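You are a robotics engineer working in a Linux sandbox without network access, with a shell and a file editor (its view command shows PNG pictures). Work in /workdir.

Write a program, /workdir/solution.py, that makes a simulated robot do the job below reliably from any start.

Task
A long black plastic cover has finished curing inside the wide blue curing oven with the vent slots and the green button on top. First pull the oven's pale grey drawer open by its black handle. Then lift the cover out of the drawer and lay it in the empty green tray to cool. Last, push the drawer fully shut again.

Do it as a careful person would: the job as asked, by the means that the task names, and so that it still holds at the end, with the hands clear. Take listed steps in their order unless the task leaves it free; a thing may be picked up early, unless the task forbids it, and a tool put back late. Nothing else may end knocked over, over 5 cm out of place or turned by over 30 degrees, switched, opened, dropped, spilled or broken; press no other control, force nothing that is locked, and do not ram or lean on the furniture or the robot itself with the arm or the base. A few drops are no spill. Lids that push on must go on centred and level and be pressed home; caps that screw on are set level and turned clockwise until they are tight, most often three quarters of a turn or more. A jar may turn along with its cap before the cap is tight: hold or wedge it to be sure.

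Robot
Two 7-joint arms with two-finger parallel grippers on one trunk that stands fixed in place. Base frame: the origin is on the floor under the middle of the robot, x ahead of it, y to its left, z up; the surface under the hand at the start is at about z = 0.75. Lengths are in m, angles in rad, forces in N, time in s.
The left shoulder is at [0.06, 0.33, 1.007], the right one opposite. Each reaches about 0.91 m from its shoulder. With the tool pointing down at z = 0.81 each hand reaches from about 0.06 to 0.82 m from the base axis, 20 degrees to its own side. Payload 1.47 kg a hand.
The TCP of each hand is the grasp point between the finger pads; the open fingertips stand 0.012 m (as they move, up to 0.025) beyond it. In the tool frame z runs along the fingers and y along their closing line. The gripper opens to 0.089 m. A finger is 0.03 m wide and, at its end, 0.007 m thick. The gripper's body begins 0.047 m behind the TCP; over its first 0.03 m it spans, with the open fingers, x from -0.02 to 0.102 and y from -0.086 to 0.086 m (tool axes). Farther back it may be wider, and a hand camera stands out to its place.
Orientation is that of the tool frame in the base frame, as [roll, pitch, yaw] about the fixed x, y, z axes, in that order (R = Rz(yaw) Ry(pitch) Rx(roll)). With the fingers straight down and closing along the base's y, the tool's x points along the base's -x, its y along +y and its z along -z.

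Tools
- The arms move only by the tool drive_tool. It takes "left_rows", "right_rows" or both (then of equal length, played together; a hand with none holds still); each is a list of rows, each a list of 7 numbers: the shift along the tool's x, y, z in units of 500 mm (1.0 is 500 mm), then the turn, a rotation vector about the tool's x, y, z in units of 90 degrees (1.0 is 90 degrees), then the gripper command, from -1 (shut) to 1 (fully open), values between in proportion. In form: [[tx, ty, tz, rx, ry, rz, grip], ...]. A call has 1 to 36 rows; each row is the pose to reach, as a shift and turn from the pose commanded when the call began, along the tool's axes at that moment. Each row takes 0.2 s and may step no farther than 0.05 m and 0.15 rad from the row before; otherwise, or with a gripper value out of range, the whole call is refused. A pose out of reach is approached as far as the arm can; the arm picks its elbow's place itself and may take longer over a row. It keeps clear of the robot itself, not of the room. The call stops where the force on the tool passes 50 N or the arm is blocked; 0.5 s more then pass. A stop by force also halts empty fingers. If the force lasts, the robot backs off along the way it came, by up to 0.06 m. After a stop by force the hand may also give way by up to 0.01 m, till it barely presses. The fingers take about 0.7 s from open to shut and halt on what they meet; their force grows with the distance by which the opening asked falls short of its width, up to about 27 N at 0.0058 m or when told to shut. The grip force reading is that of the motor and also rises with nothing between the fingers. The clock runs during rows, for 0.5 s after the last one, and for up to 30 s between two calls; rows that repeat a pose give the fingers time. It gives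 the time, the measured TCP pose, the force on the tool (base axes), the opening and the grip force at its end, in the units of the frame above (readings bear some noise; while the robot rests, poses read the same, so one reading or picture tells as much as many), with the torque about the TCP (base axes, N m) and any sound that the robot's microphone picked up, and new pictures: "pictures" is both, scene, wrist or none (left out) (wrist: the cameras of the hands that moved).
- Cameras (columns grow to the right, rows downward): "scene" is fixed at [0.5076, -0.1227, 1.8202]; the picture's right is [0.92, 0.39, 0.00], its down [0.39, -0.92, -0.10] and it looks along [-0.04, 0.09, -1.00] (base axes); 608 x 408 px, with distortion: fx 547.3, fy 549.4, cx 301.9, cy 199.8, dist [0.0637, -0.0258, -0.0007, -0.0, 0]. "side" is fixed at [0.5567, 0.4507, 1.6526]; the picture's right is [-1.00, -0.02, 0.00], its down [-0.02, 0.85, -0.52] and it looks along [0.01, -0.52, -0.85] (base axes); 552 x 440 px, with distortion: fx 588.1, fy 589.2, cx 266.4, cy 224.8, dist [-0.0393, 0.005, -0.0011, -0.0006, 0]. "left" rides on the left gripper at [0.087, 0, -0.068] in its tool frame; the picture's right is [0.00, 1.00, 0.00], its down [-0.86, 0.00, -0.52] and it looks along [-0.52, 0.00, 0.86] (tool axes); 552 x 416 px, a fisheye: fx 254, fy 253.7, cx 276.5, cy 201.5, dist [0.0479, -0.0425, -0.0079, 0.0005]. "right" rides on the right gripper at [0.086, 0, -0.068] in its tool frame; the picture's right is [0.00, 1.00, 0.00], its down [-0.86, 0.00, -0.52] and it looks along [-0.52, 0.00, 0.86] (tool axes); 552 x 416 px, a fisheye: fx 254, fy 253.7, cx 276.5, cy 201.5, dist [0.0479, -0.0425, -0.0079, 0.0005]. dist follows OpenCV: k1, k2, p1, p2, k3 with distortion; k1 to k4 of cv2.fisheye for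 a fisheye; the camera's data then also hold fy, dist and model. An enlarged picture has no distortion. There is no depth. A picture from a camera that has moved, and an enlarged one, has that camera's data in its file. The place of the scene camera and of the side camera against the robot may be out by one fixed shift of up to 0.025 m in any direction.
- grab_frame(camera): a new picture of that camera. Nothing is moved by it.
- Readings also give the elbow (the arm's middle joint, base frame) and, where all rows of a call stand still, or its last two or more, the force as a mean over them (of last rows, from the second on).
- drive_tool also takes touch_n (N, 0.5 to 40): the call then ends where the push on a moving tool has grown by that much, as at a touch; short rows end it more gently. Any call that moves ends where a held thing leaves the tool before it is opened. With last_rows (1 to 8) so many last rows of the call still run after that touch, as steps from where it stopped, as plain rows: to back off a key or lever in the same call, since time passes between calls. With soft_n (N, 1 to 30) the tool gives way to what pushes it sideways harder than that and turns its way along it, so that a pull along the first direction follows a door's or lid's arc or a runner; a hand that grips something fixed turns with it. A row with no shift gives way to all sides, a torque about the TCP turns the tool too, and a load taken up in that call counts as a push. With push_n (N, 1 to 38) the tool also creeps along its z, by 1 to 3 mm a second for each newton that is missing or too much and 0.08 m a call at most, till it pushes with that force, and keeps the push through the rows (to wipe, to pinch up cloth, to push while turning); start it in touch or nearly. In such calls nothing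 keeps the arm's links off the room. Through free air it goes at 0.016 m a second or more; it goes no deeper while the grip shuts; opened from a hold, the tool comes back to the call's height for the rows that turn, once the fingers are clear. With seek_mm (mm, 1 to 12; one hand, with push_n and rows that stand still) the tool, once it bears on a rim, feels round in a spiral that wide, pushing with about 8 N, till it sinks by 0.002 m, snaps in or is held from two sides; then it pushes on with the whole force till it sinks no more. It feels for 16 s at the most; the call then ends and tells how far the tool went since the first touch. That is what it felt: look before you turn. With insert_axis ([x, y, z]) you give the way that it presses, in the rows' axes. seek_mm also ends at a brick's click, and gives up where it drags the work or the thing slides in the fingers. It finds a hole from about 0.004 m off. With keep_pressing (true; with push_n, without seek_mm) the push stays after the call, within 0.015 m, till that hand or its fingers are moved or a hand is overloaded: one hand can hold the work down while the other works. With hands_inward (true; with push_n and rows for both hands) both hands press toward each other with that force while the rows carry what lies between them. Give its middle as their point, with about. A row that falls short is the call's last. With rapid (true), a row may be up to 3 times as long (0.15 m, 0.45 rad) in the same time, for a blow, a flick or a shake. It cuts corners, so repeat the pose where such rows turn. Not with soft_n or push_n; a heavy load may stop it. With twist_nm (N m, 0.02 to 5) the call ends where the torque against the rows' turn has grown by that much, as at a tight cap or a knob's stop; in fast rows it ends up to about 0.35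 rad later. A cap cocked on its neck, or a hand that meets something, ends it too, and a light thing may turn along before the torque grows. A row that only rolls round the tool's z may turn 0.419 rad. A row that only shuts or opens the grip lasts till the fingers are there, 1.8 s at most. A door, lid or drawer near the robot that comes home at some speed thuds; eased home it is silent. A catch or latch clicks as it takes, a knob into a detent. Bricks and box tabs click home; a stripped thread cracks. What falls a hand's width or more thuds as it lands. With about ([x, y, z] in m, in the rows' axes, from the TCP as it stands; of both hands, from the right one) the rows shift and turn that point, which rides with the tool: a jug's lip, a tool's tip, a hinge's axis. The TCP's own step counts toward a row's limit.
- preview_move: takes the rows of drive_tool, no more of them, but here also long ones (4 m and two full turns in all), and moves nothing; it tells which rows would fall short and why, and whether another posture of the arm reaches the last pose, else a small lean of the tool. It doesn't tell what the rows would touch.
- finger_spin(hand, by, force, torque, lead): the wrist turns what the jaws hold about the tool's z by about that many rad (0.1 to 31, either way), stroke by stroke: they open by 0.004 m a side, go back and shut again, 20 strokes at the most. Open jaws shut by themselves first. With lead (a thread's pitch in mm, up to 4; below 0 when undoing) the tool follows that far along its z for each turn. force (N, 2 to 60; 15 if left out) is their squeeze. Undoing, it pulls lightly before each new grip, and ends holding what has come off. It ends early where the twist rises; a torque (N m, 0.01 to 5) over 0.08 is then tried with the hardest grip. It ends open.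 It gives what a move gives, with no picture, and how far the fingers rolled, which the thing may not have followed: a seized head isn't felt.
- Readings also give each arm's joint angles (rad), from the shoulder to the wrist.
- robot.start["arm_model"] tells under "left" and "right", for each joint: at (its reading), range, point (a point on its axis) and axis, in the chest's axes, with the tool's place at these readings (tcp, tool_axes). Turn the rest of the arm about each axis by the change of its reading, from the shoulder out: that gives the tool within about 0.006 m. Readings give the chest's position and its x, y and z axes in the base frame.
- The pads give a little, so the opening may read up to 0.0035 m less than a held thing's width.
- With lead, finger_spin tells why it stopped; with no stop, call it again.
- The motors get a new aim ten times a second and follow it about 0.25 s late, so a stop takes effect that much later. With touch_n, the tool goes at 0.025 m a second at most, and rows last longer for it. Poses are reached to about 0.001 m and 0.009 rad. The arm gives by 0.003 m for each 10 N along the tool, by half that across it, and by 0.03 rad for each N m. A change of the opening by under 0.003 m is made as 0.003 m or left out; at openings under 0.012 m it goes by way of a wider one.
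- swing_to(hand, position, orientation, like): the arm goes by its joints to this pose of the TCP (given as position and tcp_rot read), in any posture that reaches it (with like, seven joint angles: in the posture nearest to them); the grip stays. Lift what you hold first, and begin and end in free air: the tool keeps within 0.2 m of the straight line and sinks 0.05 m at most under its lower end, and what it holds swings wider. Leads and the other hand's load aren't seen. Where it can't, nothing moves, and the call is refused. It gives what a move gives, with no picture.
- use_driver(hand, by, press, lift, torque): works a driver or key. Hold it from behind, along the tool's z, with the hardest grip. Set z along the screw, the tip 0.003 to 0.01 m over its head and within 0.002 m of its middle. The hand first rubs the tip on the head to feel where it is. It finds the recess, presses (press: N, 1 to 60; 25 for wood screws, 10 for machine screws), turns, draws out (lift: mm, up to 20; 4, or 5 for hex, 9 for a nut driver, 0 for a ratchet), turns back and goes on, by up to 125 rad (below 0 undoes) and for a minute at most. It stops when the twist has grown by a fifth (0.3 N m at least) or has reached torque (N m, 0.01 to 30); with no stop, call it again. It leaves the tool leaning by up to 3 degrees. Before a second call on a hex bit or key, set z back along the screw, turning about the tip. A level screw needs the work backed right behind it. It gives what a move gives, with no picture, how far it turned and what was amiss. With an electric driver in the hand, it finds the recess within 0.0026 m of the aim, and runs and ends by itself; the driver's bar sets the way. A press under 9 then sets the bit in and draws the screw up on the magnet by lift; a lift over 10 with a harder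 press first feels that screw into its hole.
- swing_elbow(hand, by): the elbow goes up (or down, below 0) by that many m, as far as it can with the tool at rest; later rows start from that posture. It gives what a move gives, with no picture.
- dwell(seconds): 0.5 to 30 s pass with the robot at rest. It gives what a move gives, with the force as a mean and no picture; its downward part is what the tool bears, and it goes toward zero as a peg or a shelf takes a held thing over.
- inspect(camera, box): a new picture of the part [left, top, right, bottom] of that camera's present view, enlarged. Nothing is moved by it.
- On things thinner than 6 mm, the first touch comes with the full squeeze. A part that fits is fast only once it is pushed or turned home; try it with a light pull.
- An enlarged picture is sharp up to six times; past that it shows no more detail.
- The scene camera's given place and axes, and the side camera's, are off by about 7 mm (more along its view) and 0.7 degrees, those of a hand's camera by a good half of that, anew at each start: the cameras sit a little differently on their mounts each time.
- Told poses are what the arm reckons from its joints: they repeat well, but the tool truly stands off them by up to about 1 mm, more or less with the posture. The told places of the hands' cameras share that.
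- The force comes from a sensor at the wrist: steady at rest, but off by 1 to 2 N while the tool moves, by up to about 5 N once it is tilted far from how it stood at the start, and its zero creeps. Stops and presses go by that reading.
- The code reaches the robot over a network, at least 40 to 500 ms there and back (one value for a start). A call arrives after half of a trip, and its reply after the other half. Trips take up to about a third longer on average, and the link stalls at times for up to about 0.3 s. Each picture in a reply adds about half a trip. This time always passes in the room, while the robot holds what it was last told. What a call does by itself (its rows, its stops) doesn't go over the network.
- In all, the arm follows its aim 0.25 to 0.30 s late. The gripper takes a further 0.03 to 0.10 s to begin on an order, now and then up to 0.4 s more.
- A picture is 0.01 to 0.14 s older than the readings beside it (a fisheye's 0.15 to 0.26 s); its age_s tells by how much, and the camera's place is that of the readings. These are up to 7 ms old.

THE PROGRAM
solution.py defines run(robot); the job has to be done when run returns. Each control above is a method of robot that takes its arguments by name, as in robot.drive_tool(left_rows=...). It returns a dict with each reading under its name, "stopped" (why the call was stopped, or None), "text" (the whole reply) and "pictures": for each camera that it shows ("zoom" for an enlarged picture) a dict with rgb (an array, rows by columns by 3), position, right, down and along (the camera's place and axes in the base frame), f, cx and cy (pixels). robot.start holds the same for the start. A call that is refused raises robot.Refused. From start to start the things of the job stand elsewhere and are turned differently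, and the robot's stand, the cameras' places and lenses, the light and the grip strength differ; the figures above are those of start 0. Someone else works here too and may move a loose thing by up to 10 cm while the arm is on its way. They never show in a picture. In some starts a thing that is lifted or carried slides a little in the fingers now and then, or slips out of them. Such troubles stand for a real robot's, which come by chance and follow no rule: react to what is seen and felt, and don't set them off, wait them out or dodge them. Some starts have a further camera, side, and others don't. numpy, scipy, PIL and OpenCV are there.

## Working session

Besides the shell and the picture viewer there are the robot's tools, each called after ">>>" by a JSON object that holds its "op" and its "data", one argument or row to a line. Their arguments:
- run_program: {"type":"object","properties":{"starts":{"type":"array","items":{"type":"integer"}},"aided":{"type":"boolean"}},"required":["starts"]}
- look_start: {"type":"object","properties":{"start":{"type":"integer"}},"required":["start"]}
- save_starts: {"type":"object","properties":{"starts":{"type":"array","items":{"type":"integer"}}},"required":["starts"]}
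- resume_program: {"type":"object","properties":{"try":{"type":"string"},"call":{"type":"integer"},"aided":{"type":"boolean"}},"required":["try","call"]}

Start 0 reads:
time_s: 0.0
left_position: [0.383, 0.0806, 1.0569]
left_tcp_rot: [-3.14, 0.0, 3.141]
left_ft_force: [0.0, 0.0, 0.0]
left_moment: [0.0, 0.0, 0.0]
left_width: 0.0887
left_gripper_force: 0.0
left_joint angles: [0.73, -0.243, -0.063, 2.037, -0.016, 1.347, -2.471]
left_elbow: [0.0481, 0.3461, 1.3039]
right_position: [0.5261, -0.3042, 1.0302]
right_tcp_rot: [-3.141, 0.0, 3.14]
right_ft_force: [0.0, 0.0, 0.0]
right_moment: [0.0, 0.0, 0.0]
right_width: 0.0887
right_gripper_force: 0.0
right_joint angles: [-1.435, 0.538, 1.782, 1.876, -0.532, 1.414, -2.667]
right_elbow: [0.1299, -0.4621, 1.2639]
chest position: [-0.0001, 0.0001, 1.0071]
chest axes: [[1.0, -0.0002, 0.0], [0.0002, 1.0, 0.0], [0.0, 0.0, 1.0]]
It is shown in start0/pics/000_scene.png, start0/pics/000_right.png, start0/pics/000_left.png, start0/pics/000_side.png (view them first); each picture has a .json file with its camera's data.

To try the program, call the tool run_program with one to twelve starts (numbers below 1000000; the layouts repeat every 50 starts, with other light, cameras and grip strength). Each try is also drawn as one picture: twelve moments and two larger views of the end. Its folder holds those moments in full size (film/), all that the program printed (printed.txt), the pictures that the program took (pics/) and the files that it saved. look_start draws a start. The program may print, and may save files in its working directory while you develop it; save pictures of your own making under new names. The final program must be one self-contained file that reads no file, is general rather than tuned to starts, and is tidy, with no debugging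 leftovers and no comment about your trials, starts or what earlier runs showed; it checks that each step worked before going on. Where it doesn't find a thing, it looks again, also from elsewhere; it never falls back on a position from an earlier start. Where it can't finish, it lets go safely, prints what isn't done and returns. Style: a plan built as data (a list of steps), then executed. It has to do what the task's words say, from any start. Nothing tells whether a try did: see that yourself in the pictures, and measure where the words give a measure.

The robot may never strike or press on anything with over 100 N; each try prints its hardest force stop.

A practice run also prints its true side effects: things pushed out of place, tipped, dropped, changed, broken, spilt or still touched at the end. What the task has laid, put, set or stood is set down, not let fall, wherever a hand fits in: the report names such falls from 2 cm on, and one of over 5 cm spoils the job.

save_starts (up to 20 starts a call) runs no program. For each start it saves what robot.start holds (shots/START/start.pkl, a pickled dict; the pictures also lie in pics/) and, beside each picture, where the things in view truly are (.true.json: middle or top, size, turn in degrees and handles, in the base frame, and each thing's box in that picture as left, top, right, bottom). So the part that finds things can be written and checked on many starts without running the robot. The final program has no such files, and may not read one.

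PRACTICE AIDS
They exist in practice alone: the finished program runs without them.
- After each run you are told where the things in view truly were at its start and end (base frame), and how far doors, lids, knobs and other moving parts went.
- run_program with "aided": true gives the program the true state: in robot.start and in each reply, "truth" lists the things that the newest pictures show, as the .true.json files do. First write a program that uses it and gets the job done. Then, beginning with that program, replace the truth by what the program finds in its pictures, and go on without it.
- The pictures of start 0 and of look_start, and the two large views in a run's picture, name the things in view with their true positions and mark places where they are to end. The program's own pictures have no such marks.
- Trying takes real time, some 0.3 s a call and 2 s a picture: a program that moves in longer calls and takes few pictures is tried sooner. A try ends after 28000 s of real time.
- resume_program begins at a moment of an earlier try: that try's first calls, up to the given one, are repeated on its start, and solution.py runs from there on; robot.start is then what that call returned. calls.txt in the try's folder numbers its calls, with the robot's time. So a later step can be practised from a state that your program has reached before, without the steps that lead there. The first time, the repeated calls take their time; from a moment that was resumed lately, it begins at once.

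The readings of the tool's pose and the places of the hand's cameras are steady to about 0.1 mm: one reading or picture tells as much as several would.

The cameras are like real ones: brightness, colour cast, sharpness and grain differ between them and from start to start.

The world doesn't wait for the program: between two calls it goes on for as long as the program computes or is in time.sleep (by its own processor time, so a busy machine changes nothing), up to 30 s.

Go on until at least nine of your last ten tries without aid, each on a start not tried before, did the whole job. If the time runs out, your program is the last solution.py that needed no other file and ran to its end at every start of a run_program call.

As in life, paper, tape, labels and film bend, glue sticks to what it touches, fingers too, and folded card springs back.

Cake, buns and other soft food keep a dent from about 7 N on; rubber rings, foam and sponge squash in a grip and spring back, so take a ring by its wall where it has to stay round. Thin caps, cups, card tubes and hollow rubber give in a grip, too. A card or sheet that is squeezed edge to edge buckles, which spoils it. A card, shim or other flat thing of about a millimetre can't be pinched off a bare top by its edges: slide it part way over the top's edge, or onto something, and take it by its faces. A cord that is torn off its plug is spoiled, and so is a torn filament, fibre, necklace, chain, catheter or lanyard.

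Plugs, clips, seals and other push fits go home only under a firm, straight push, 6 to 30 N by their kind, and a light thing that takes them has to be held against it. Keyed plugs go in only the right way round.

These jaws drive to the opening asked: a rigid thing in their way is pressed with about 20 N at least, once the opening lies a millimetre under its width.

```bash
cd /workdir; ls -laR . | head -50; cat start0/pics/*.json; nproc; python3 -c "import cv2, numpy, scipy; print(cv2.__version__, numpy.__version__, scipy.__version__)"
```

```text
.:
total 16
drwxr-xr-x  4 agent agent 4096 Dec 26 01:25 .
drwxr-xr-x 22 root  root  4096 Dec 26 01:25 ..
drwxr-xr-x  2 agent agent 4096 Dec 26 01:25 pics
drwxr-xr-x  3 agent agent 4096 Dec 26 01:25 start0

./pics:
total 8
drwxr-xr-x 2 agent agent 4096 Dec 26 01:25 .
drwxr-xr-x 4 agent agent 4096 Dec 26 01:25 ..

./start0:
total 12
drwxr-xr-x 3 agent agent 4096 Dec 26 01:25 .
drwxr-xr-x 4 agent agent 4096 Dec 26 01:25 ..
drwxr-xr-x 2 agent agent 4096 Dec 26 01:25 pics

./start0/pics:
total 1552
drwxr-xr-x 2 agent agent   4096 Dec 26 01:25 .
drwxr-xr-x 3 agent agent   4096 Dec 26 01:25 ..
-rw-r--r-- 1 agent agent    273 Jan  1  1970 000_left.json
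-rw-r--r-- 1 agent agent 371755 Jan  1  1970 000_left.png
-rw-r--r-- 1 agent agent    275 Jan  1  1970 000_right.json
-rw-r--r-- 1 agent agent 383466 Jan  1  1970 000_right.png
-rw-r--r-- 1 agent agent    274 Jan  1  1970 000_scene.json
-rw-r--r-- 1 agent agent 429452 Jan  1  1970 000_scene.png
-rw-r--r-- 1 agent agent    278 Jan  1  1970 000_side.json
-rw-r--r-- 1 agent agent 373556 Jan  1  1970 000_side.png
{"position": [0.2967, 0.0813, 1.1252], "right": [0.0006, 1.0, -0.0024], "down": [0.8551, 0.0007, 0.5184], "along": [0.5184, -0.0024, -0.8551], "f": 254.0, "cx": 276.5, "cy": 201.5, "fy": 253.7, "dist": [0.0479, -0.0425, -0.0079, 0.0005], "model": "fisheye", "age_s": 0.202}{"position": [0.4394, -0.3042, 1.0978], "right": [0.0025, 1.0, -0.0024], "down": [0.8552, -0.0009, 0.5183], "along": [0.5183, -0.0033, -0.8552], "f": 254.0, "cx": 276.5, "cy": 201.5, "fy": 253.7, "dist": [0.0479, -0.0425, -0.0079, 0.0005], "model": "fisheye", "age_s": 0.237}{"position": [0.5076, -0.1227, 1.8202], "right": [0.921, 0.3895, 0.0], "down": [0.3877, -0.9168, -0.0957], "along": [-0.0373, 0.0881, -0.9954], "f": 547.3, "cx": 301.9, "cy": 199.8, "fy": 549.4, "dist": [0.0637, -0.0258, -0.0007, -0.0, 0], "model": "radial", "age_s": 0.025}{"position": [0.5567, 0.4507, 1.6526], "right": [-0.9998, -0.0186, 0.0], "down": [-0.0159, 0.8517, -0.5237], "along": [0.0098, -0.5236, -0.8519], "f": 588.1, "cx": 266.4, "cy": 224.8, "fy": 589.2, "dist": [-0.0393, 0.005, -0.0011, -0.0006, 0], "model": "radial", "age_s": 0.049}2
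4.12.0 2.3.5 1.16.1
```

View /workdir/start0/pics/000_scene.png

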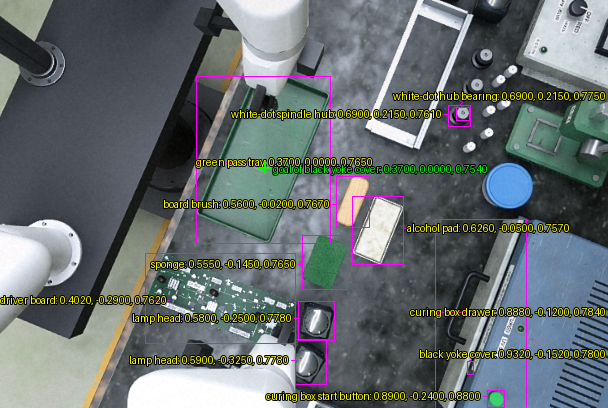

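View /workdir/start0/pics/000_side.png

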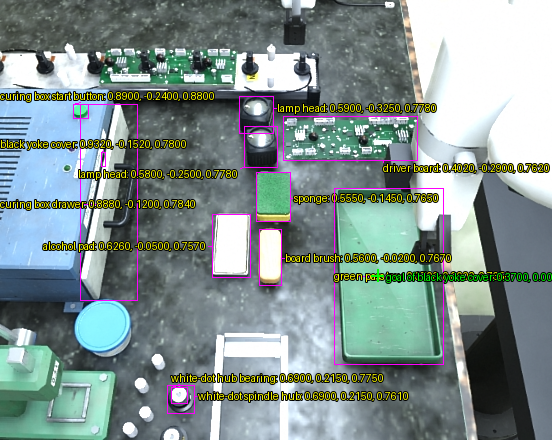

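View /workdir/start0/pics/000_left.png

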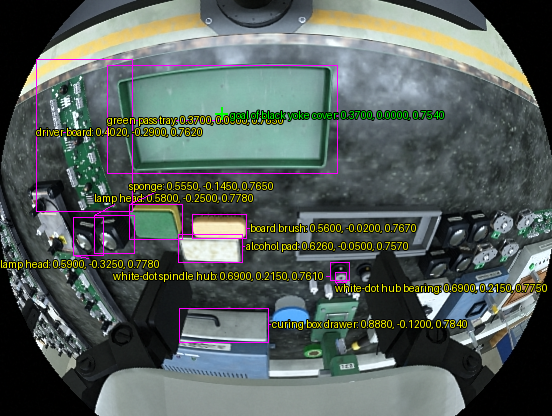

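View /workdir/start0/pics/000_right.png

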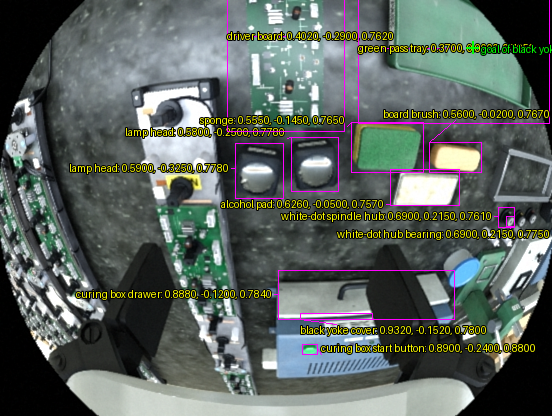

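>>> {"op": "save_starts", "data": {
  "starts": [0,1,2,3,4,5,6,7,8,9,10,11,12,13,14,15,16,17,18,19]
}}

```text
shots/0: start.pkl, pics/000_scene.true.json, pics/000_right.true.json, pics/000_left.true.json, pics/000_side.true.json
shots/1: start.pkl, pics/000_scene.true.json, pics/000_right.true.json, pics/000_left.true.json, pics/000_side.true.json
shots/2: start.pkl, pics/000_scene.true.json, pics/000_right.true.json, pics/000_left.true.json, pics/000_side.true.json
shots/3: start.pkl, pics/000_scene.true.json, pics/000_right.true.json, pics/000_left.true.json, pics/000_side.true.json
shots/4: start.pkl, pics/000_scene.true.json, pics/000_right.true.json, pics/000_left.true.json, pics/000_side.true.json
shots/5: start.pkl, pics/000_scene.true.json, pics/000_right.true.json, pics/000_left.true.json, pics/000_side.true.json
shots/6: start.pkl, pics/000_scene.true.json, pics/000_right.true.json, pics/000_left.true.json, pics/000_side.true.json
shots/7: start.pkl, pics/000_scene.true.json, pics/000_right.true.json, pics/000_left.true.json, pics/000_side.true.json
shots/8: start.pkl, pics/000_scene.true.json, pics/000_right.true.json, pics/000_left.true.json, pics/000_side.true.json
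shots/9: start.pkl, pics/000_scene.true.json, pics/000_right.true.json, pics/000_left.true.json, pics/000_side.true.json
shots/10: start.pkl, pics/000_scene.true.json, pics/000_right.true.json, pics/000_left.true.json, pics/000_side.true.json
shots/11: start.pkl, pics/000_scene.true.json, pics/000_right.true.json, pics/000_left.true.json, pics/000_side.true.json
shots/12: start.pkl, pics/000_scene.true.json, pics/000_right.true.json, pics/000_left.true.json, pics/000_side.true.json
shots/13: start.pkl, pics/000_scene.true.json, pics/000_right.true.json, pics/000_left.true.json, pics/000_side.true.json
shots/14: start.pkl, pics/000_scene.true.json, pics/000_right.true.json, pics/000_left.true.json, pics/000_side.true.json
shots/15: start.pkl, pics/000_scene.true.json, pics/000_right.true.json, pics/000_left.true.json, pics/000_side.true.json
shots/16: start.pkl, pics/000_scene.true.json, pics/000_right.true.json, pics/000_left.true.json, pics/000_side.true.json
shots/17: start.pkl, pics/000_scene.true.json, pics/000_right.true.json, pics/000_left.true.json, pics/000_side.true.json
shots/18: start.pkl, pics/000_scene.true.json, pics/000_right.true.json, pics/000_left.true.json, pics/000_side.true.json
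shots/19: start.pkl, pics/000_scene.true.json, pics/000_right.true.json, pics/000_left.true.json, pics/000_side.true.json
```

```bash
cd /workdir; ls shots/0 shots/0/pics; cat shots/0/pics/000_scene.true.json; echo; python3 -c "
import pickle
d=pickle.load(open('shots/0/start.pkl','rb'))
for k,v in d.items():
    if k=='pictures':
        for c,p in v.items(): print(c,{kk:(vv if kk!='rgb' else vv.shape) for kk,vv in p.items()})
    else: print(k,repr(v))
"
```

```text
shots/0:
pics
start.pkl

shots/0/pics:
000_left.json
000_left.png
000_left.true.json
000_right.json
000_right.png
000_right.true.json
000_scene.json
000_scene.png
000_scene.true.json
000_side.json
000_side.png
000_side.true.json
{"time_s": 0.0, "things": [{"name": "curing box drawer", "centre": [0.888, -0.12, 0.784], "handles": [[0.803, -0.12, 0.802]], "moves": "slides", "axis": [-1.0, 0.0, 0.0], "now": 0.0, "shut_open": [0.0, 0.17], "box": [435, 219, 526, 411]}, {"name": "black yoke cover", "centre": [0.932, -0.152, 0.78], "size": [0.2, 0.07, 0.022], "yaw": 68.0, "tilt": 0, "foot_top_z": [0.769, 0.791], "box": [467, 361, 473, 374]}, {"name": "green pass tray", "top": [0.37, 0.0, 0.754], "size": [0.134, 0.294], "yaw": 0.0}, {"name": "lamp head", "centre": [0.59, -0.325, 0.778], "size": [0.056, 0.056, 0.056], "yaw": -100.0, "tilt": 0, "foot_top_z": [0.75, 0.806], "box": [295, 339, 326, 384]}, {"name": "lamp head", "centre": [0.58, -0.25, 0.778], "size": [0.056, 0.056, 0.056], "yaw": -82.0, "tilt": 0, "foot_top_z": [0.75, 0.806], "box": [298, 301, 334, 340]}, {"name": "driver board", "centre": [0.402, -0.29, 0.762], "size": [0.094, 0.268, 0.023], "yaw": -88.0, "tilt": 0, "foot_top_z": [0.75, 0.773], "box": [145, 253, 295, 343]}, {"name": "sponge", "centre": [0.555, -0.145, 0.765], "corners": [[0.582, -0.187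, 0.777], [0.582, -0.103, 0.753], [0.528, -0.103, 0.777], [0.528, -0.187, 0.777]], "top_z": 0.78, "box": [302, 235, 347, 289]}, {"name": "green pass tray", "centre": [0.37, 0.0, 0.765], "size": [0.15, 0.31, 0.03], "yaw": 0.0, "tilt": 0, "foot_top_z": [0.75, 0.78], "box": [196, 76, 330, 243]}, {"name": "board brush", "centre": [0.56, -0.02, 0.767], "size": [0.095, 0.036, 0.034], "yaw": -90.0, "tilt": 0, "foot_top_z": [0.75, 0.784], "box": [336, 176, 369, 227]}, {"name": "alcohol pad", "centre": [0.626, -0.05, 0.757], "size": [0.12, 0.06, 0.014], "yaw": -90.0, "tilt": 0, "foot_top_z": [0.75, 0.764], "box": [352, 196, 403, 264]}, {"name": "curing box start button", "centre": [0.89, -0.24, 0.88], "moves": "slides", "axis": [0.0, 0.0, -1.0], "now": -0.0, "shut_open": [0.0, 0.004], "box": [487, 390, 504, 407]}, {"name": "white-dot hub bearing", "centre": [0.69, 0.215, 0.775], "moves": "slides", "axis": [0.0, 0.0, -1.0], "now": 0.0, "shut_open": [0.0, 0.007], "box": [456, 107, 469, 120]}, {"name": "white-dot spindle hub", "centre": [0.69, 0.215, 0.761], "size": [0.04, 0.04, 0.022], "yaw": -90.0, "tilt": 0, "foot_top_z": [0.75, 0.772], "box": [448, 105, 470, 126]}]}
stopped None
text 'time_s: 0.0\nleft_position: [0.383, 0.0806, 1.0569]\nleft_tcp_rot: [-3.14, 0.0, 3.141]\nleft_ft_force: [0.0, 0.0, 0.0]\nleft_moment: [0.0, 0.0, 0.0]\nleft_width: 0.0887\nleft_gripper_force: 0.0\nleft_joint angles: [0.73, -0.243, -0.063, 2.037, -0.016, 1.347, -2.471]\nleft_elbow: [0.0481, 0.3461, 1.3039]\nright_position: [0.5261, -0.3042, 1.0302]\nright_tcp_rot: [-3.141, 0.0, 3.14]\nright_ft_force: [0.0, 0.0, 0.0]\nright_moment: [0.0, 0.0, 0.0]\nright_width: 0.0887\nright_gripper_force: 0.0\nright_joint angles: [-1.435, 0.538, 1.782, 1.876, -0.532, 1.414, -2.667]\nright_elbow: [0.1299, -0.4621, 1.2639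]\nchest position: [-0.0001, 0.0001, 1.0071]\nchest axes: [[1.0, -0.0002, 0.0], [0.0002, 1.0, 0.0], [0.0, 0.0, 1.0]]'
time_s 0.0
left_position [0.383, 0.0806, 1.0569]
left_tcp_rot [-3.14, 0.0, 3.141]
left_ft_force [0.0, 0.0, 0.0]
left_moment [0.0, 0.0, 0.0]
left_width 0.0887
left_gripper_force 0.0
left_joint angles [0.73, -0.243, -0.063, 2.037, -0.016, 1.347, -2.471]
left_elbow [0.0481, 0.3461, 1.3039]
right_position [0.5261, -0.3042, 1.0302]
right_tcp_rot [-3.141, 0.0, 3.14]
right_ft_force [0.0, 0.0, 0.0]
right_moment [0.0, 0.0, 0.0]
right_width 0.0887
right_gripper_force 0.0
right_joint angles [-1.435, 0.538, 1.782, 1.876, -0.532, 1.414, -2.667]
right_elbow [0.1299, -0.4621, 1.2639]
chest position [-0.0001, 0.0001, 1.0071]
chest axes [[1.0, -0.0002, 0.0], [0.0002, 1.0, 0.0], [0.0, 0.0, 1.0]]
scene {'position': array([ 0.5076, -0.1227,  1.8202]), 'right': array([0.921 , 0.3895, 0.    ]), 'down': array([ 0.3877, -0.9168, -0.0957]), 'along': array([-0.0373,  0.0881, -0.9954]), 'f': 547.3, 'cx': 301.9, 'cy': 199.8, 'fy': 549.4, 'dist': array([ 0.0637, -0.0258, -0.0007, -0.    ,  0.    ]), 'model': 'radial', 'age_s': 0.025, 'rgb': (408, 608, 3)}
right {'position': array([ 0.4394, -0.3042,  1.0978]), 'right': array([ 0.0025,  1.    , -0.0024]), 'down': array([ 0.8552, -0.0009,  0.5183]), 'along': array([ 0.5183, -0.0033, -0.8552]), 'f': 254.0, 'cx': 276.5, 'cy': 201.5, 'fy': 253.7, 'dist': array([ 0.0479, -0.0425, -0.0079,  0.0005]), 'model': 'fisheye', 'age_s': 0.237, 'rgb': (416, 552, 3)}
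left {'position': array([0.2967, 0.0813, 1.1252]), 'right': array([ 6.0e-04,  1.0e+00, -2.4e-03]), 'down': array([8.551e-01, 7.000e-04, 5.184e-01]), 'along': array([ 0.5184, -0.0024, -0.8551]), 'f': 254.0, 'cx': 276.5, 'cy': 201.5, 'fy': 253.7, 'dist': array([ 0.0479, -0.0425, -0.0079,  0.0005]), 'model': 'fisheye', 'age_s': 0.202, 'rgb': (416, 552, 3)}
side {'position': array([0.5567, 0.4507, 1.6526]), 'right': array([-0.9998, -0.0186,  0.    ]), 'down': array([-0.0159,  0.8517, -0.5237]), 'along': array([ 0.0098, -0.5236, -0.8519]), 'f': 588.1, 'cx': 266.4, 'cy': 224.8, 'fy': 589.2, 'dist': array([-0.0393,  0.005 , -0.0011, -0.0006,  0.    ]), 'model': 'radial', 'age_s': 0.049, 'rgb': (440, 552, 3)}
arm_model {'left': {'at': [0.72902, -0.24295, -0.06353, 2.03645, -0.01501, 1.3467, -2.47121], 'range': [[-3.05433, 3.05433], [-2.02458, 2.05949], [-3.05433, 3.05433], [-0.05236, 3.15905], [-3.05433, 3.05433], [-1.65806, 3.10669], [-3.05433, 3.05433]], 'point': [[0.06, 0.33, 0.0], [0.06, 0.33, 0.0], [0.0074, 0.377, 0.2844], [0.0476, 0.3456, 0.297], [0.3234, 0.1283, 0.2968], [0.3234, 0.1283, 0.2968], [0.383, 0.0809, 0.1998]], 'axis': [[0.0, 0.0, -1.0], [0.6661, 0.7459, 0.0], [0.1795, -0.1602, -0.9706], [0.6187, 0.7854, -0.0153], [-0.764, 0.6061, 0.2214], [0.6214, 0.7835, -0.0006], [-0.0004, 0.0011, 1.0]], 'slides': [False, False, False, False, False, False, False], 'tcp': [0.3831, 0.0808, 0.05], 'tool_axes': [[-1.0, 0.0001, -0.0004], [0.0001, 1.0, -0.0011], [0.0004, -0.0011, -1.0]]}, 'right': {'at': [-1.43449, 0.53686, 1.78216, 1.87605, -0.5318, 1.41441, -2.66721], 'range': [[-3.05433, 3.05433], [-2.02458, 2.05949], [-3.05433, 3.05433], [-0.05236, 3.15905], [-3.05433, 3.05433], [-1.65806, 3.10669], [-3.05433, 3.05433]], 'point': [[0.06, -0.33, 0.0], [0.06, -0.33, 0.0], [0.0804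, -0.4785, 0.2518], [0.1299, -0.4621, 0.2574], [0.4583, -0.3384, 0.27], [0.4583, -0.3384, 0.27], [0.5261, -0.3039, 0.173]], 'axis': [[0.0, 0.0, 1.0], [0.9907, 0.1359, 0.0], [0.0695, -0.5068, 0.8593], [-0.322, 0.8039, 0.5001], [0.8797, 0.4493, -0.1559], [-0.455, 0.8905, -0.0008], [0.0003, -0.0008, -1.0]], 'slides': [False, False, False, False, False, False, False], 'tcp': [0.5261, -0.3041, 0.0232], 'tool_axes': [[-1.0, 0.002, -0.0003], [0.002, 1.0, -0.0008], [0.0003, -0.0008, -1.0]]}}
```

>>> {"op": "save_starts", "data": {
  "starts": [20,21,22,23,24,25,26,27,28,29]
}}

```text
shots/20: start.pkl, pics/000_scene.true.json, pics/000_right.true.json, pics/000_left.true.json, pics/000_side.true.json
shots/21: start.pkl, pics/000_scene.true.json, pics/000_right.true.json, pics/000_left.true.json, pics/000_side.true.json
shots/22: start.pkl, pics/000_scene.true.json, pics/000_right.true.json, pics/000_left.true.json, pics/000_side.true.json
shots/23: start.pkl, pics/000_scene.true.json, pics/000_right.true.json, pics/000_left.true.json, pics/000_side.true.json
shots/24: start.pkl, pics/000_scene.true.json, pics/000_right.true.json, pics/000_left.true.json, pics/000_side.true.json
shots/25: start.pkl, pics/000_scene.true.json, pics/000_right.true.json, pics/000_left.true.json, pics/000_side.true.json
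shots/26: start.pkl, pics/000_scene.true.json, pics/000_right.true.json, pics/000_left.true.json, pics/000_side.true.json
shots/27: start.pkl, pics/000_scene.true.json, pics/000_right.true.json, pics/000_left.true.json, pics/000_side.true.json
shots/28: start.pkl, pics/000_scene.true.json, pics/000_right.true.json, pics/000_left.true.json, pics/000_side.true.json
shots/29: start.pkl, pics/000_scene.true.json, pics/000_right.true.json, pics/000_left.true.json, pics/000_side.true.json
```

```bash
cd /workdir; mkdir -p dev; cat > dev/table.py <<'E'
import json,pickle,glob,sys,os
for s in sorted(int(x) for x in os.listdir('shots')):
    d=pickle.load(open(f'shots/{s}/start.pkl','rb'))
    T={}
    for f in glob.glob(f'shots/{s}/pics/*.true.json'):
        for t in json.load(open(f))['things']:
            T.setdefault(t['name'],{}).update(t)
    dr=T.get('curing box drawer',{}); c=T.get('black yoke cover',{}); tr=T.get('green pass tray',{})
    print(s,list(d['pictures']),'H',dr.get('handles'),dr.get('axis'),dr.get('shut_open'),dr.get('now'),'| C',c.get('centre'),c.get('yaw'),c.get('size'),'| T',tr.get('centre'),tr.get('yaw'),tr.get('size'))
    print('    L',d['left_position'],'R',d['right_position'],'chest',d['chest position'], d['pictures']['scene']['position'], sorted(T))
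E
python3 dev/table.py
```

```text
0 ['scene', 'right', 'left', 'side'] H [[0.803, -0.12, 0.802]] [-1.0, 0.0, 0.0] [0.0, 0.17] 0.0 | C [0.932, -0.152, 0.78] 68.0 [0.2, 0.07, 0.022] | T [0.37, 0.0, 0.765] 0.0 [0.15, 0.31, 0.03]
    L [0.383, 0.0806, 1.0569] R [0.5261, -0.3042, 1.0302] chest [-0.0001, 0.0001, 1.0071] [ 0.5076 -0.1227  1.8202] ['alcohol pad', 'black yoke cover', 'board brush', 'curing box drawer', 'curing box start button', 'driver board', 'green pass tray', 'lamp head', 'sponge', 'white-dot hub bearing', 'white-dot spindle hub']
1 ['scene', 'right', 'left', 'side'] H [[0.803, -0.02, 0.802]] [-1.0, 0.0, 0.0] [0.0, 0.17] 0.0 | C [0.952, -0.066, 0.78] -92.0 [0.2, 0.07, 0.022] | T [0.442, 0.15, 0.765] 0.0 [0.15, 0.31, 0.03]
    L [0.4398, 0.1452, 1.007] R [0.4169, -0.2006, 1.0658] chest [-0.0001, 0.0, 1.007] [0.7883 0.0112 1.7792] ['alcohol pad', 'black yoke cover', 'board brush', 'curing box drawer', 'driver board', 'green pass tray', 'lamp head', 'sponge', 'white spacer', 'white-dot hub bearing', 'white-dot spindle hub', 'yellow-dot hub bearing', 'yellow-dot spindle hub']
2 ['scene', 'right', 'left', 'side'] H [[0.803, -0.07, 0.802]] [-1.0, 0.0, 0.0] [0.0, 0.17] 0.0 | C [0.925, -0.082, 0.78] -74.0 [0.2, 0.07, 0.022] | T [0.332, 0.1, 0.765] 0.0 [0.15, 0.31, 0.03]
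    L [0.4407, 0.1413, 1.0569] R [0.4333, -0.1632, 1.0478] chest [-0.0001, -0.0002, 1.007] [ 0.7298 -0.2664  1.7781] ['alcohol pad', 'black yoke cover', 'board brush', 'curing box drawer', 'driver board', 'green pass tray', 'lamp head', 'sponge', 'white spacer', 'white-dot hub bearing', 'white-dot spindle hub', 'yellow-dot hub bearing', 'yellow-dot spindle hub']
3 ['scene', 'right', 'left', 'side'] H [[0.803, -0.02, 0.802]] [-1.0, 0.0, 0.0] [0.0, 0.17] 0.0 | C [0.941, -0.01, 0.78] 121.0 [0.2, 0.07, 0.022] | T [0.314, 0.15, 0.765] 0.0 [0.15, 0.31, 0.03]
    L [0.4113, 0.2124, 1.0595] R [0.4331, -0.1607, 1.0555] chest [0.0001, 0.0001, 1.0071] [0.3433 0.0989 1.8373] ['alcohol pad', 'black yoke cover', 'board brush', 'curing box drawer', 'driver board', 'green pass tray', 'lamp head', 'sponge', 'white spacer', 'white-dot hub bearing', 'white-dot spindle hub', 'yellow-dot hub bearing', 'yellow-dot spindle hub']
4 ['scene', 'right', 'left', 'side'] H [[0.803, -0.07, 0.802]] [-1.0, 0.0, 0.0] [0.0, 0.17] 0.0 | C [0.918, -0.057, 0.78] -85.0 [0.2, 0.07, 0.022] | T [0.314, 0.1, 0.765] 0.0 [0.15, 0.31, 0.03]
    L [0.4409, 0.1414, 1.0155] R [0.5727, -0.276, 0.9567] chest [0.0, 0.0002, 1.007] [ 0.3321 -0.332   1.7429] ['alcohol pad', 'black yoke cover', 'board brush', 'curing box drawer', 'curing box start button', 'driver board', 'green pass tray', 'lamp head', 'sponge', 'white spacer', 'white-dot hub bearing', 'white-dot spindle hub', 'yellow-dot hub bearing', 'yellow-dot spindle hub']
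5 ['scene', 'right', 'left', 'side'] H [[0.753, -0.02, 0.802]] [-1.0, 0.0, 0.0] [0.0, 0.17] 0.0 | C [0.904, -0.056, 0.78] -79.0 [0.2, 0.07, 0.022] | T [0.377, 0.15, 0.765] 0.0 [0.15, 0.31, 0.03]
    L [0.4235, 0.1867, 1.0292] R [0.5888, -0.2292, 0.9645] chest [-0.0, -0.0, 1.007] [ 0.8018 -0.0751  1.7613] ['alcohol pad', 'black yoke cover', 'board brush', 'curing box drawer', 'curing box start button', 'driver board', 'green pass tray', 'lamp head', 'sponge', 'white spacer', 'white-dot hub bearing', 'white-dot spindle hub', 'yellow-dot hub bearing', 'yellow-dot spindle hub']
6 ['scene', 'right', 'left', 'side'] H [[0.803, -0.12, 0.802]] [-1.0, 0.0, 0.0] [0.0, 0.17] 0.0 | C None None None | T [0.447, 0.05, 0.765] 0.0 [0.15, 0.31, 0.03]
    L [0.4505, 0.1066, 1.0508] R [0.4176, -0.2, 1.0235] chest [-0.0002, -0.0, 1.0069] [ 0.5354 -0.263   1.7373] ['alcohol pad', 'board brush', 'curing box drawer', 'driver board', 'green pass tray', 'lamp head', 'sponge', 'white spacer', 'white-dot hub bearing', 'white-dot spindle hub', 'yellow-dot hub bearing', 'yellow-dot spindle hub']
7 ['scene', 'right', 'left', 'side'] H [[0.753, -0.02, 0.802]] [-1.0, 0.0, 0.0] [0.0, 0.17] 0.0 | C [0.868, 0.027, 0.78] 77.0 [0.2, 0.07, 0.022] | T [0.32, 0.188, 0.765] 0.0 [0.15, 0.31, 0.03]
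    L [0.3961, 0.2398, 1.066] R [0.4504, -0.1062, 1.0213] chest [0.0001, -0.0001, 1.0071] [0.148  0.1976 1.7413] ['alcohol pad', 'black yoke cover', 'board brush', 'curing box drawer', 'curing box start button', 'driver board', 'green pass tray', 'lamp head', 'sponge', 'white spacer', 'white-dot hub bearing', 'white-dot spindle hub', 'yellow-dot hub bearing', 'yellow-dot spindle hub']
8 ['scene', 'right', 'left', 'side'] H [[0.803, -0.02, 0.802]] [-1.0, 0.0, 0.0] [0.0, 0.17] 0.0 | C [0.913, -0.042, 0.78] -85.0 [0.2, 0.07, 0.022] | T None 0.0 [0.134, 0.294]
    L [0.5776, 0.3103, 1.0182] R [0.4115, -0.2117, 1.0661] chest [0.0, -0.0, 1.007] [ 0.4316 -0.2757  1.7572] ['black yoke cover', 'board brush', 'curing box drawer', 'green pass tray', 'press ram', 'red-dot hub bearing', 'red-dot spindle hub', 'white spacer', 'white-dot hub bearing', 'white-dot spindle hub', 'yellow-dot hub bearing', 'yellow-dot spindle hub']
9 ['scene', 'right', 'left', 'side'] H [[0.753, -0.07, 0.802]] [-1.0, 0.0, 0.0] [0.0, 0.17] 0.0 | C [0.91, -0.027, 0.78] -97.0 [0.2, 0.07, 0.022] | T [0.32, 0.06, 0.765] 0.0 [0.15, 0.31, 0.03]
    L [0.4196, 0.1941, 1.0614] R [0.5901, -0.2975, 0.9709] chest [-0.0002, -0.0003, 1.007] [0.4235 0.1163 1.7838] ['alcohol pad', 'black yoke cover', 'board brush', 'curing box drawer', 'curing box start button', 'driver board', 'green pass tray', 'lamp head', 'sponge', 'white spacer', 'white-dot hub bearing', 'white-dot spindle hub', 'yellow-dot hub bearing', 'yellow-dot spindle hub']
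10 ['scene', 'right', 'left', 'side'] H [[0.753, -0.02, 0.802]] [-1.0, 0.0, 0.0] [0.0, 0.17] 0.0 | C [0.853, -0.068, 0.78] 97.0 [0.2, 0.07, 0.022] | T [0.32, 0.182, 0.765] 0.0 [0.15, 0.31, 0.03]
    L [0.4125, 0.2102, 1.0627] R [0.4288, -0.1751, 1.0511] chest [-0.0, 0.0, 1.007] [0.3696 0.1026 1.8236] ['alcohol pad', 'black yoke cover', 'board brush', 'curing box drawer', 'driver board', 'green pass tray', 'lamp head', 'sponge', 'white spacer', 'white-dot hub bearing', 'white-dot spindle hub', 'yellow-dot hub bearing', 'yellow-dot spindle hub']
11 ['scene', 'right', 'left', 'side'] H [[0.753, -0.07, 0.802]] [-1.0, 0.0, 0.0] [0.0, 0.17] 0.0 | C [0.895, -0.039, 0.78] 75.0 [0.2, 0.07, 0.022] | T [0.283, 0.1, 0.765] 0.0 [0.15, 0.31, 0.03]
    L [0.4434, 0.1321, 1.0277] R [0.4924, -0.2405, 0.9883] chest [-0.0001, -0.0001, 1.007] [ 0.2817 -0.0673  1.804 ] ['alcohol pad', 'black yoke cover', 'board brush', 'curing box drawer', 'curing box start button', 'driver board', 'green pass tray', 'lamp head', 'sponge', 'white spacer', 'white-dot hub bearing', 'white-dot spindle hub', 'yellow-dot hub bearing']
12 ['scene', 'right', 'left', 'side'] H [[0.853, -0.12, 0.802]] [-1.0, 0.0, 0.0] [0.0, 0.17] 0.0 | C [0.993, -0.151, 0.78] 78.0 [0.2, 0.07, 0.022] | T [0.42, 0.004, 0.765] 0.0 [0.15, 0.31, 0.03]
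    L [0.4441, 0.1298, 1.0059] R [0.5647, -0.3085, 0.9767] chest [-0.0001, 0.0001, 1.0069] [ 0.5166 -0.0575  1.8158] ['alcohol pad', 'black yoke cover', 'board brush', 'curing box drawer', 'curing box start button', 'driver board', 'green pass tray', 'lamp head', 'sponge', 'white spacer', 'white-dot hub bearing', 'white-dot spindle hub', 'yellow-dot hub bearing', 'yellow-dot spindle hub']
13 ['scene', 'right', 'left', 'side'] H [[0.753, -0.07, 0.802]] [-1.0, 0.0, 0.0] [0.0, 0.17] 0.0 | C None None None | T [0.32, 0.052, 0.765] 0.0 [0.15, 0.31, 0.03]
    L [0.431, 0.1688, 1.0218] R [0.4112, -0.2118, 1.0264] chest [-0.0001, -0.0001, 1.0069] [ 0.3684 -0.04    1.8132] ['alcohol pad', 'board brush', 'curing box drawer', 'driver board', 'green pass tray', 'lamp head', 'sponge', 'white spacer', 'white-dot hub bearing', 'white-dot spindle hub', 'yellow-dot hub bearing', 'yellow-dot spindle hub']
14 ['scene', 'right', 'left', 'side'] H [[0.803, -0.02, 0.802]] [-1.0, 0.0, 0.0] [0.0, 0.17] 0.0 | C [0.941, -0.061, 0.78] 89.0 [0.2, 0.07, 0.022] | T [0.401, 0.15, 0.765] 0.0 [0.15, 0.31, 0.03]
    L [0.5464, 0.1836, 0.9652] R [0.4128, -0.2094, 1.0605] chest [0.0, -0.0001, 1.0071] [ 0.6111 -0.2956  1.7419] ['alcohol pad', 'black yoke cover', 'board brush', 'curing box drawer', 'driver board', 'green pass tray', 'lid', 'sponge', 'white spacer', 'white-dot hub bearing', 'white-dot spindle hub', 'yellow-dot hub bearing', 'yellow-dot spindle hub']
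15 ['scene', 'right', 'left', 'side'] H [[0.753, -0.12, 0.802]] [-1.0, 0.0, 0.0] [0.0, 0.17] 0.0 | C [0.898, -0.116, 0.78] -87.0 [0.2, 0.07, 0.022] | T [0.32, 0.015, 0.765] 0.0 [0.15, 0.31, 0.03]
    L [0.5011, 0.1042, 0.9926] R [0.4852, -0.294, 1.0346] chest [-0.0002, 0.0, 1.0072] [ 0.7981 -0.0948  1.7567] ['alcohol pad', 'black yoke cover', 'board brush', 'curing box drawer', 'driver board', 'green pass tray', 'lamp head', 'sponge', 'white spacer', 'white-dot hub bearing', 'white-dot spindle hub', 'yellow-dot hub bearing', 'yellow-dot spindle hub']
16 ['scene', 'right', 'left', 'side'] H [[0.803, -0.12, 0.802]] [-1.0, 0.0, 0.0] [0.0, 0.17] 0.0 | C None None None | T [0.37, 0.01, 0.765] 0.0 [0.15, 0.31, 0.03]
    L [0.5206, 0.157, 0.9676] R [0.3782, -0.2668, 1.064] chest [0.0001, 0.0, 1.0068] [ 0.6968 -0.032   1.8102] ['alcohol pad', 'board brush', 'curing box drawer', 'driver board', 'green pass tray', 'red-dot hub bearing', 'red-dot spindle hub', 'white spacer', 'white-dot hub bearing', 'white-dot spindle hub', 'yellow-dot hub bearing', 'yellow-dot spindle hub']
17 ['scene', 'right', 'left', 'side'] H [[0.803, -0.07, 0.802]] [-1.0, 0.0, 0.0] [0.0, 0.17] 0.0 | C None None None | T [0.421, 0.1, 0.765] 0.0 [0.15, 0.31, 0.03]
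    L [0.4886, 0.2153, 0.9914] R [0.4388, -0.1457, 1.0556] chest [0.0001, -0.0001, 1.0071] [ 0.5154 -0.0232  1.7899] ['alcohol pad', 'board brush', 'curing box drawer', 'driver board', 'green pass tray', 'lamp head', 'red-dot hub bearing', 'sponge', 'white spacer', 'white-dot hub bearing', 'white-dot spindle hub', 'yellow-dot hub bearing', 'yellow-dot spindle hub']
18 ['scene', 'right', 'left', 'side'] H [[0.803, -0.02, 0.802]] [-1.0, 0.0, 0.0] [0.0, 0.17] 0.0 | C [0.897, 0.001, 0.78] 93.0 [0.2, 0.07, 0.022] | T [0.412, 0.15, 0.765] 0.0 [0.15, 0.31, 0.03]
    L [0.4107, 0.2144, 1.066] R [0.6022, -0.1869, 0.9753] chest [0.0, -0.0001, 1.007] [ 0.6953 -0.2503  1.6976] ['alcohol pad', 'black yoke cover', 'board brush', 'curing box drawer', 'curing box start button', 'driver board', 'green pass tray', 'lamp head', 'sponge', 'white spacer', 'white-dot hub bearing', 'white-dot spindle hub', 'yellow-dot hub bearing', 'yellow-dot spindle hub']
19 ['scene', 'right', 'left', 'side'] H [[0.803, -0.07, 0.802]] [-1.0, 0.0, 0.0] [0.0, 0.17] 0.0 | C [0.925, -0.07, 0.78] -90.0 [0.2, 0.07, 0.022] | T [0.37, 0.061, 0.765] 0.0 [0.15, 0.31, 0.03]
    L [0.426, 0.1794, 1.059] R [0.3919, -0.2453, 1.0663] chest [0.0001, 0.0002, 1.007] [0.445  0.0384 1.7881] ['alcohol pad', 'black yoke cover', 'board brush', 'curing box drawer', 'driver board', 'green pass tray', 'lamp head', 'red-dot hub bearing', 'sponge', 'white spacer', 'white-dot hub bearing', 'white-dot spindle hub', 'yellow-dot hub bearing', 'yellow-dot spindle hub']
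20 ['scene', 'right', 'left', 'side'] H [[0.803, -0.02, 0.802]] [-1.0, 0.0, 0.0] [0.0, 0.17] 0.0 | C None None None | T None 0.0 [0.134, 0.294]
    L [0.5651, 0.3137, 0.9724] R [0.5343, -0.2333, 0.9799] chest [-0.0, 0.0, 1.0069] [1.0608 0.0069 2.0564] ['curing box drawer', 'driver board', 'green pass tray', 'lamp head', 'red-dot hub bearing', 'red-dot spindle hub', 'white spacer', 'white-dot hub bearing', 'white-dot spindle hub', 'yellow-dot hub bearing', 'yellow-dot spindle hub']
21 ['scene', 'right', 'left', 'side'] H [[0.753, -0.02, 0.802]] [-1.0, 0.0, 0.0] [0.0, 0.17] 0.0 | C [0.927, -0.062, 0.78] -98.0 [0.2, 0.07, 0.022] | T [0.405, 0.15, 0.765] 0.0 [0.15, 0.31, 0.03]
    L [0.419, 0.1964, 1.0293] R [0.4702, -0.1721, 0.9678] chest [0.0001, 0.0002, 1.0071] [ 0.9101 -0.0223  1.7451] ['alcohol pad', 'black yoke cover', 'board brush', 'curing box drawer', 'curing box start button', 'driver board', 'green pass tray', 'lamp head', 'sponge', 'white spacer', 'white-dot hub bearing', 'white-dot spindle hub', 'yellow-dot hub bearing', 'yellow-dot spindle hub']
22 ['scene', 'right', 'left', 'side'] H [[0.853, -0.12, 0.802]] [-1.0, 0.0, 0.0] [0.0, 0.17] 0.0 | C [0.988, -0.134, 0.78] -116.0 [0.2, 0.07, 0.022] | T [0.479, 0.05, 0.765] 0.0 [0.15, 0.31, 0.03]
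    L [0.4293, 0.1727, 1.0411] R [0.3784, -0.2663, 1.063] chest [0.0, 0.0, 1.007] [ 0.53   -0.033   1.8048] ['black yoke cover', 'board brush', 'curing box drawer', 'driver board', 'green pass tray', 'lamp head', 'red-dot hub bearing', 'sponge', 'white spacer', 'white-dot hub bearing', 'white-dot spindle hub', 'yellow-dot hub bearing', 'yellow-dot spindle hub']
23 ['scene', 'right', 'left', 'side'] H [[0.853, -0.12, 0.802]] [-1.0, 0.0, 0.0] [0.0, 0.17] 0.0 | C [0.947, -0.126, 0.78] -92.0 [0.2, 0.07, 0.022] | T [0.464, 0.05, 0.765] 0.0 [0.15, 0.31, 0.03]
    L [0.4421, 0.1356, 1.0053] R [0.4644, -0.3217, 1.0241] chest [-0.0001, 0.0001, 1.0069] [ 0.2645 -0.1204  1.6979] ['alcohol pad', 'black yoke cover', 'board brush', 'curing box drawer', 'driver board', 'green pass tray', 'lamp head', 'sponge', 'white spacer', 'white-dot hub bearing', 'white-dot spindle hub', 'yellow-dot hub bearing', 'yellow-dot spindle hub']
24 ['scene', 'right', 'left', 'side'] H [[0.803, -0.02, 0.802]] [-1.0, 0.0, 0.0] [0.0, 0.17] 0.0 | C None None None | T [0.398, 0.15, 0.765] 0.0 [0.15, 0.31, 0.03]
    L [0.4838, 0.2958, 0.9918] R [0.558, -0.2036, 0.9733] chest [-0.0001, -0.0001, 1.0071] [ 0.7991 -0.1731  1.7423] ['board brush', 'curing box drawer', 'driver board', 'green pass tray', 'lamp head', 'red-dot hub bearing', 'red-dot spindle hub', 'sponge', 'white spacer', 'white-dot hub bearing', 'white-dot spindle hub', 'yellow-dot hub bearing', 'yellow-dot spindle hub']
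25 ['scene', 'right', 'left', 'side'] H [[0.803, -0.07, 0.802]] [-1.0, 0.0, 0.0] [0.0, 0.17] 0.0 | C [0.925, -0.07, 0.78] -90.0 [0.2, 0.07, 0.022] | T [0.435, 0.1, 0.765] 0.0 [0.15, 0.31, 0.03]
    L [0.4287, 0.1739, 1.0137] R [0.407, -0.2199, 1.0441] chest [-0.0002, 0.0, 1.007] [0.7847 0.0358 1.7515] ['alcohol pad', 'black yoke cover', 'board brush', 'curing box drawer', 'driver board', 'green pass tray', 'lamp head', 'red-dot hub bearing', 'sponge', 'white spacer', 'white-dot hub bearing', 'white-dot spindle hub', 'yellow-dot hub bearing', 'yellow-dot spindle hub']
26 ['scene', 'right', 'left', 'side'] H [[0.803, -0.07, 0.802]] [-1.0, 0.0, 0.0] [0.0, 0.17] 0.0 | C [0.94, -0.124, 0.78] 123.0 [0.2, 0.07, 0.022] | T [0.451, 0.1, 0.765] 0.0 [0.15, 0.31, 0.03]
    L [0.5719, 0.1687, 0.967] R [0.4101, -0.2147, 1.0659] chest [0.0002, 0.0001, 1.007] [0.5011 0.0183 1.8157] ['alcohol pad', 'black yoke cover', 'board brush', 'curing box drawer', 'green pass tray', 'lid', 'press ram', 'sponge', 'white spacer', 'white-dot hub bearing', 'white-dot spindle hub', 'yellow-dot hub bearing', 'yellow-dot spindle hub']
27 ['scene', 'right', 'left', 'side'] H [[0.853, -0.02, 0.802]] [-1.0, 0.0, 0.0] [0.0, 0.17] 0.0 | C [1.016, -0.052, 0.78] -92.0 [0.2, 0.07, 0.022] | T [0.443, 0.15, 0.765] 0.0 [0.15, 0.31, 0.03]
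    L [0.4077, 0.2192, 1.0455] R [0.428, -0.1749, 1.0106] chest [-0.0001, -0.0001, 1.007] [0.9081 0.0719 1.7838] ['alcohol pad', 'black yoke cover', 'board brush', 'curing box drawer', 'driver board', 'green pass tray', 'lamp head', 'sponge', 'white-dot hub bearing', 'white-dot spindle hub']
28 ['scene', 'right', 'left', 'side'] H [[0.803, -0.02, 0.802]] [-1.0, 0.0, 0.0] [0.0, 0.17] 0.0 | C None None None | T [0.322, 0.15, 0.765] 0.0 [0.15, 0.31, 0.03]
    L [0.3987, 0.2341, 1.0362] R [0.4901, -0.2221, 0.9617] chest [-0.0, -0.0002, 1.0069] [ 0.233  -0.1198  2.1333] ['alcohol pad', 'board brush', 'curing box drawer', 'curing box start button', 'driver board', 'green pass tray', 'lamp head', 'motor lead', 'sponge', 'white spacer', 'white-dot hub bearing', 'white-dot spindle hub', 'yellow-dot hub bearing', 'yellow-dot spindle hub']
29 ['scene', 'right', 'left', 'side'] H [[0.753, -0.07, 0.802]] [-1.0, 0.0, 0.0] [0.0, 0.17] 0.0 | C [0.874, -0.036, 0.78] -82.0 [0.2, 0.07, 0.022] | T [0.404, 0.1, 0.765] 0.0 [0.15, 0.31, 0.03]
    L [0.4365, 0.1536, 1.0419] R [0.4601, -0.234, 0.9775] chest [0.0001, 0.0001, 1.0069] [ 0.233  -0.0609  1.702 ] ['alcohol pad', 'black yoke cover', 'board brush', 'curing box drawer', 'driver board', 'green pass tray', 'lamp head', 'sponge', 'white spacer', 'white-dot hub bearing', 'white-dot spindle hub', 'yellow-dot hub bearing', 'yellow-dot spindle hub']
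```

```bash
cd /workdir; cat > dev/mont.py <<'E'
import pickle,sys,numpy as np,cv2
cam=sys.argv[1]; a,b=int(sys.argv[2]),int(sys.argv[3])
ims=[]
for s in range(a,b):
    d=pickle.load(open(f'shots/{s}/start.pkl','rb'))
    im=d['pictures'][cam]['rgb'].copy() if cam in d['pictures'] else np.zeros((400,500,3),np.uint8)
    c=np.zeros((440,608,3),np.uint8); h,w=min(440,im.shape[0]),min(608,im.shape[1]); c[:h,:w]=im[:h,:w]
    cv2.putText(c,str(s),(5,25),0,0.9,(255,255,0),2); ims.append(c)
while len(ims)%3: ims.append(np.zeros_like(ims[0]))
M=np.vstack([np.hstack(ims[i:i+3]) for i in range(0,len(ims),3)])
cv2.imwrite(sys.argv[4],M[...,::-1])
E
python3 dev/mont.py scene 0 9 dev/m1.png; python3 dev/mont.py scene 9 18 dev/m2.png; python3 dev/mont.py scene 18 30 dev/m3.png
```

```text
(no output)
```

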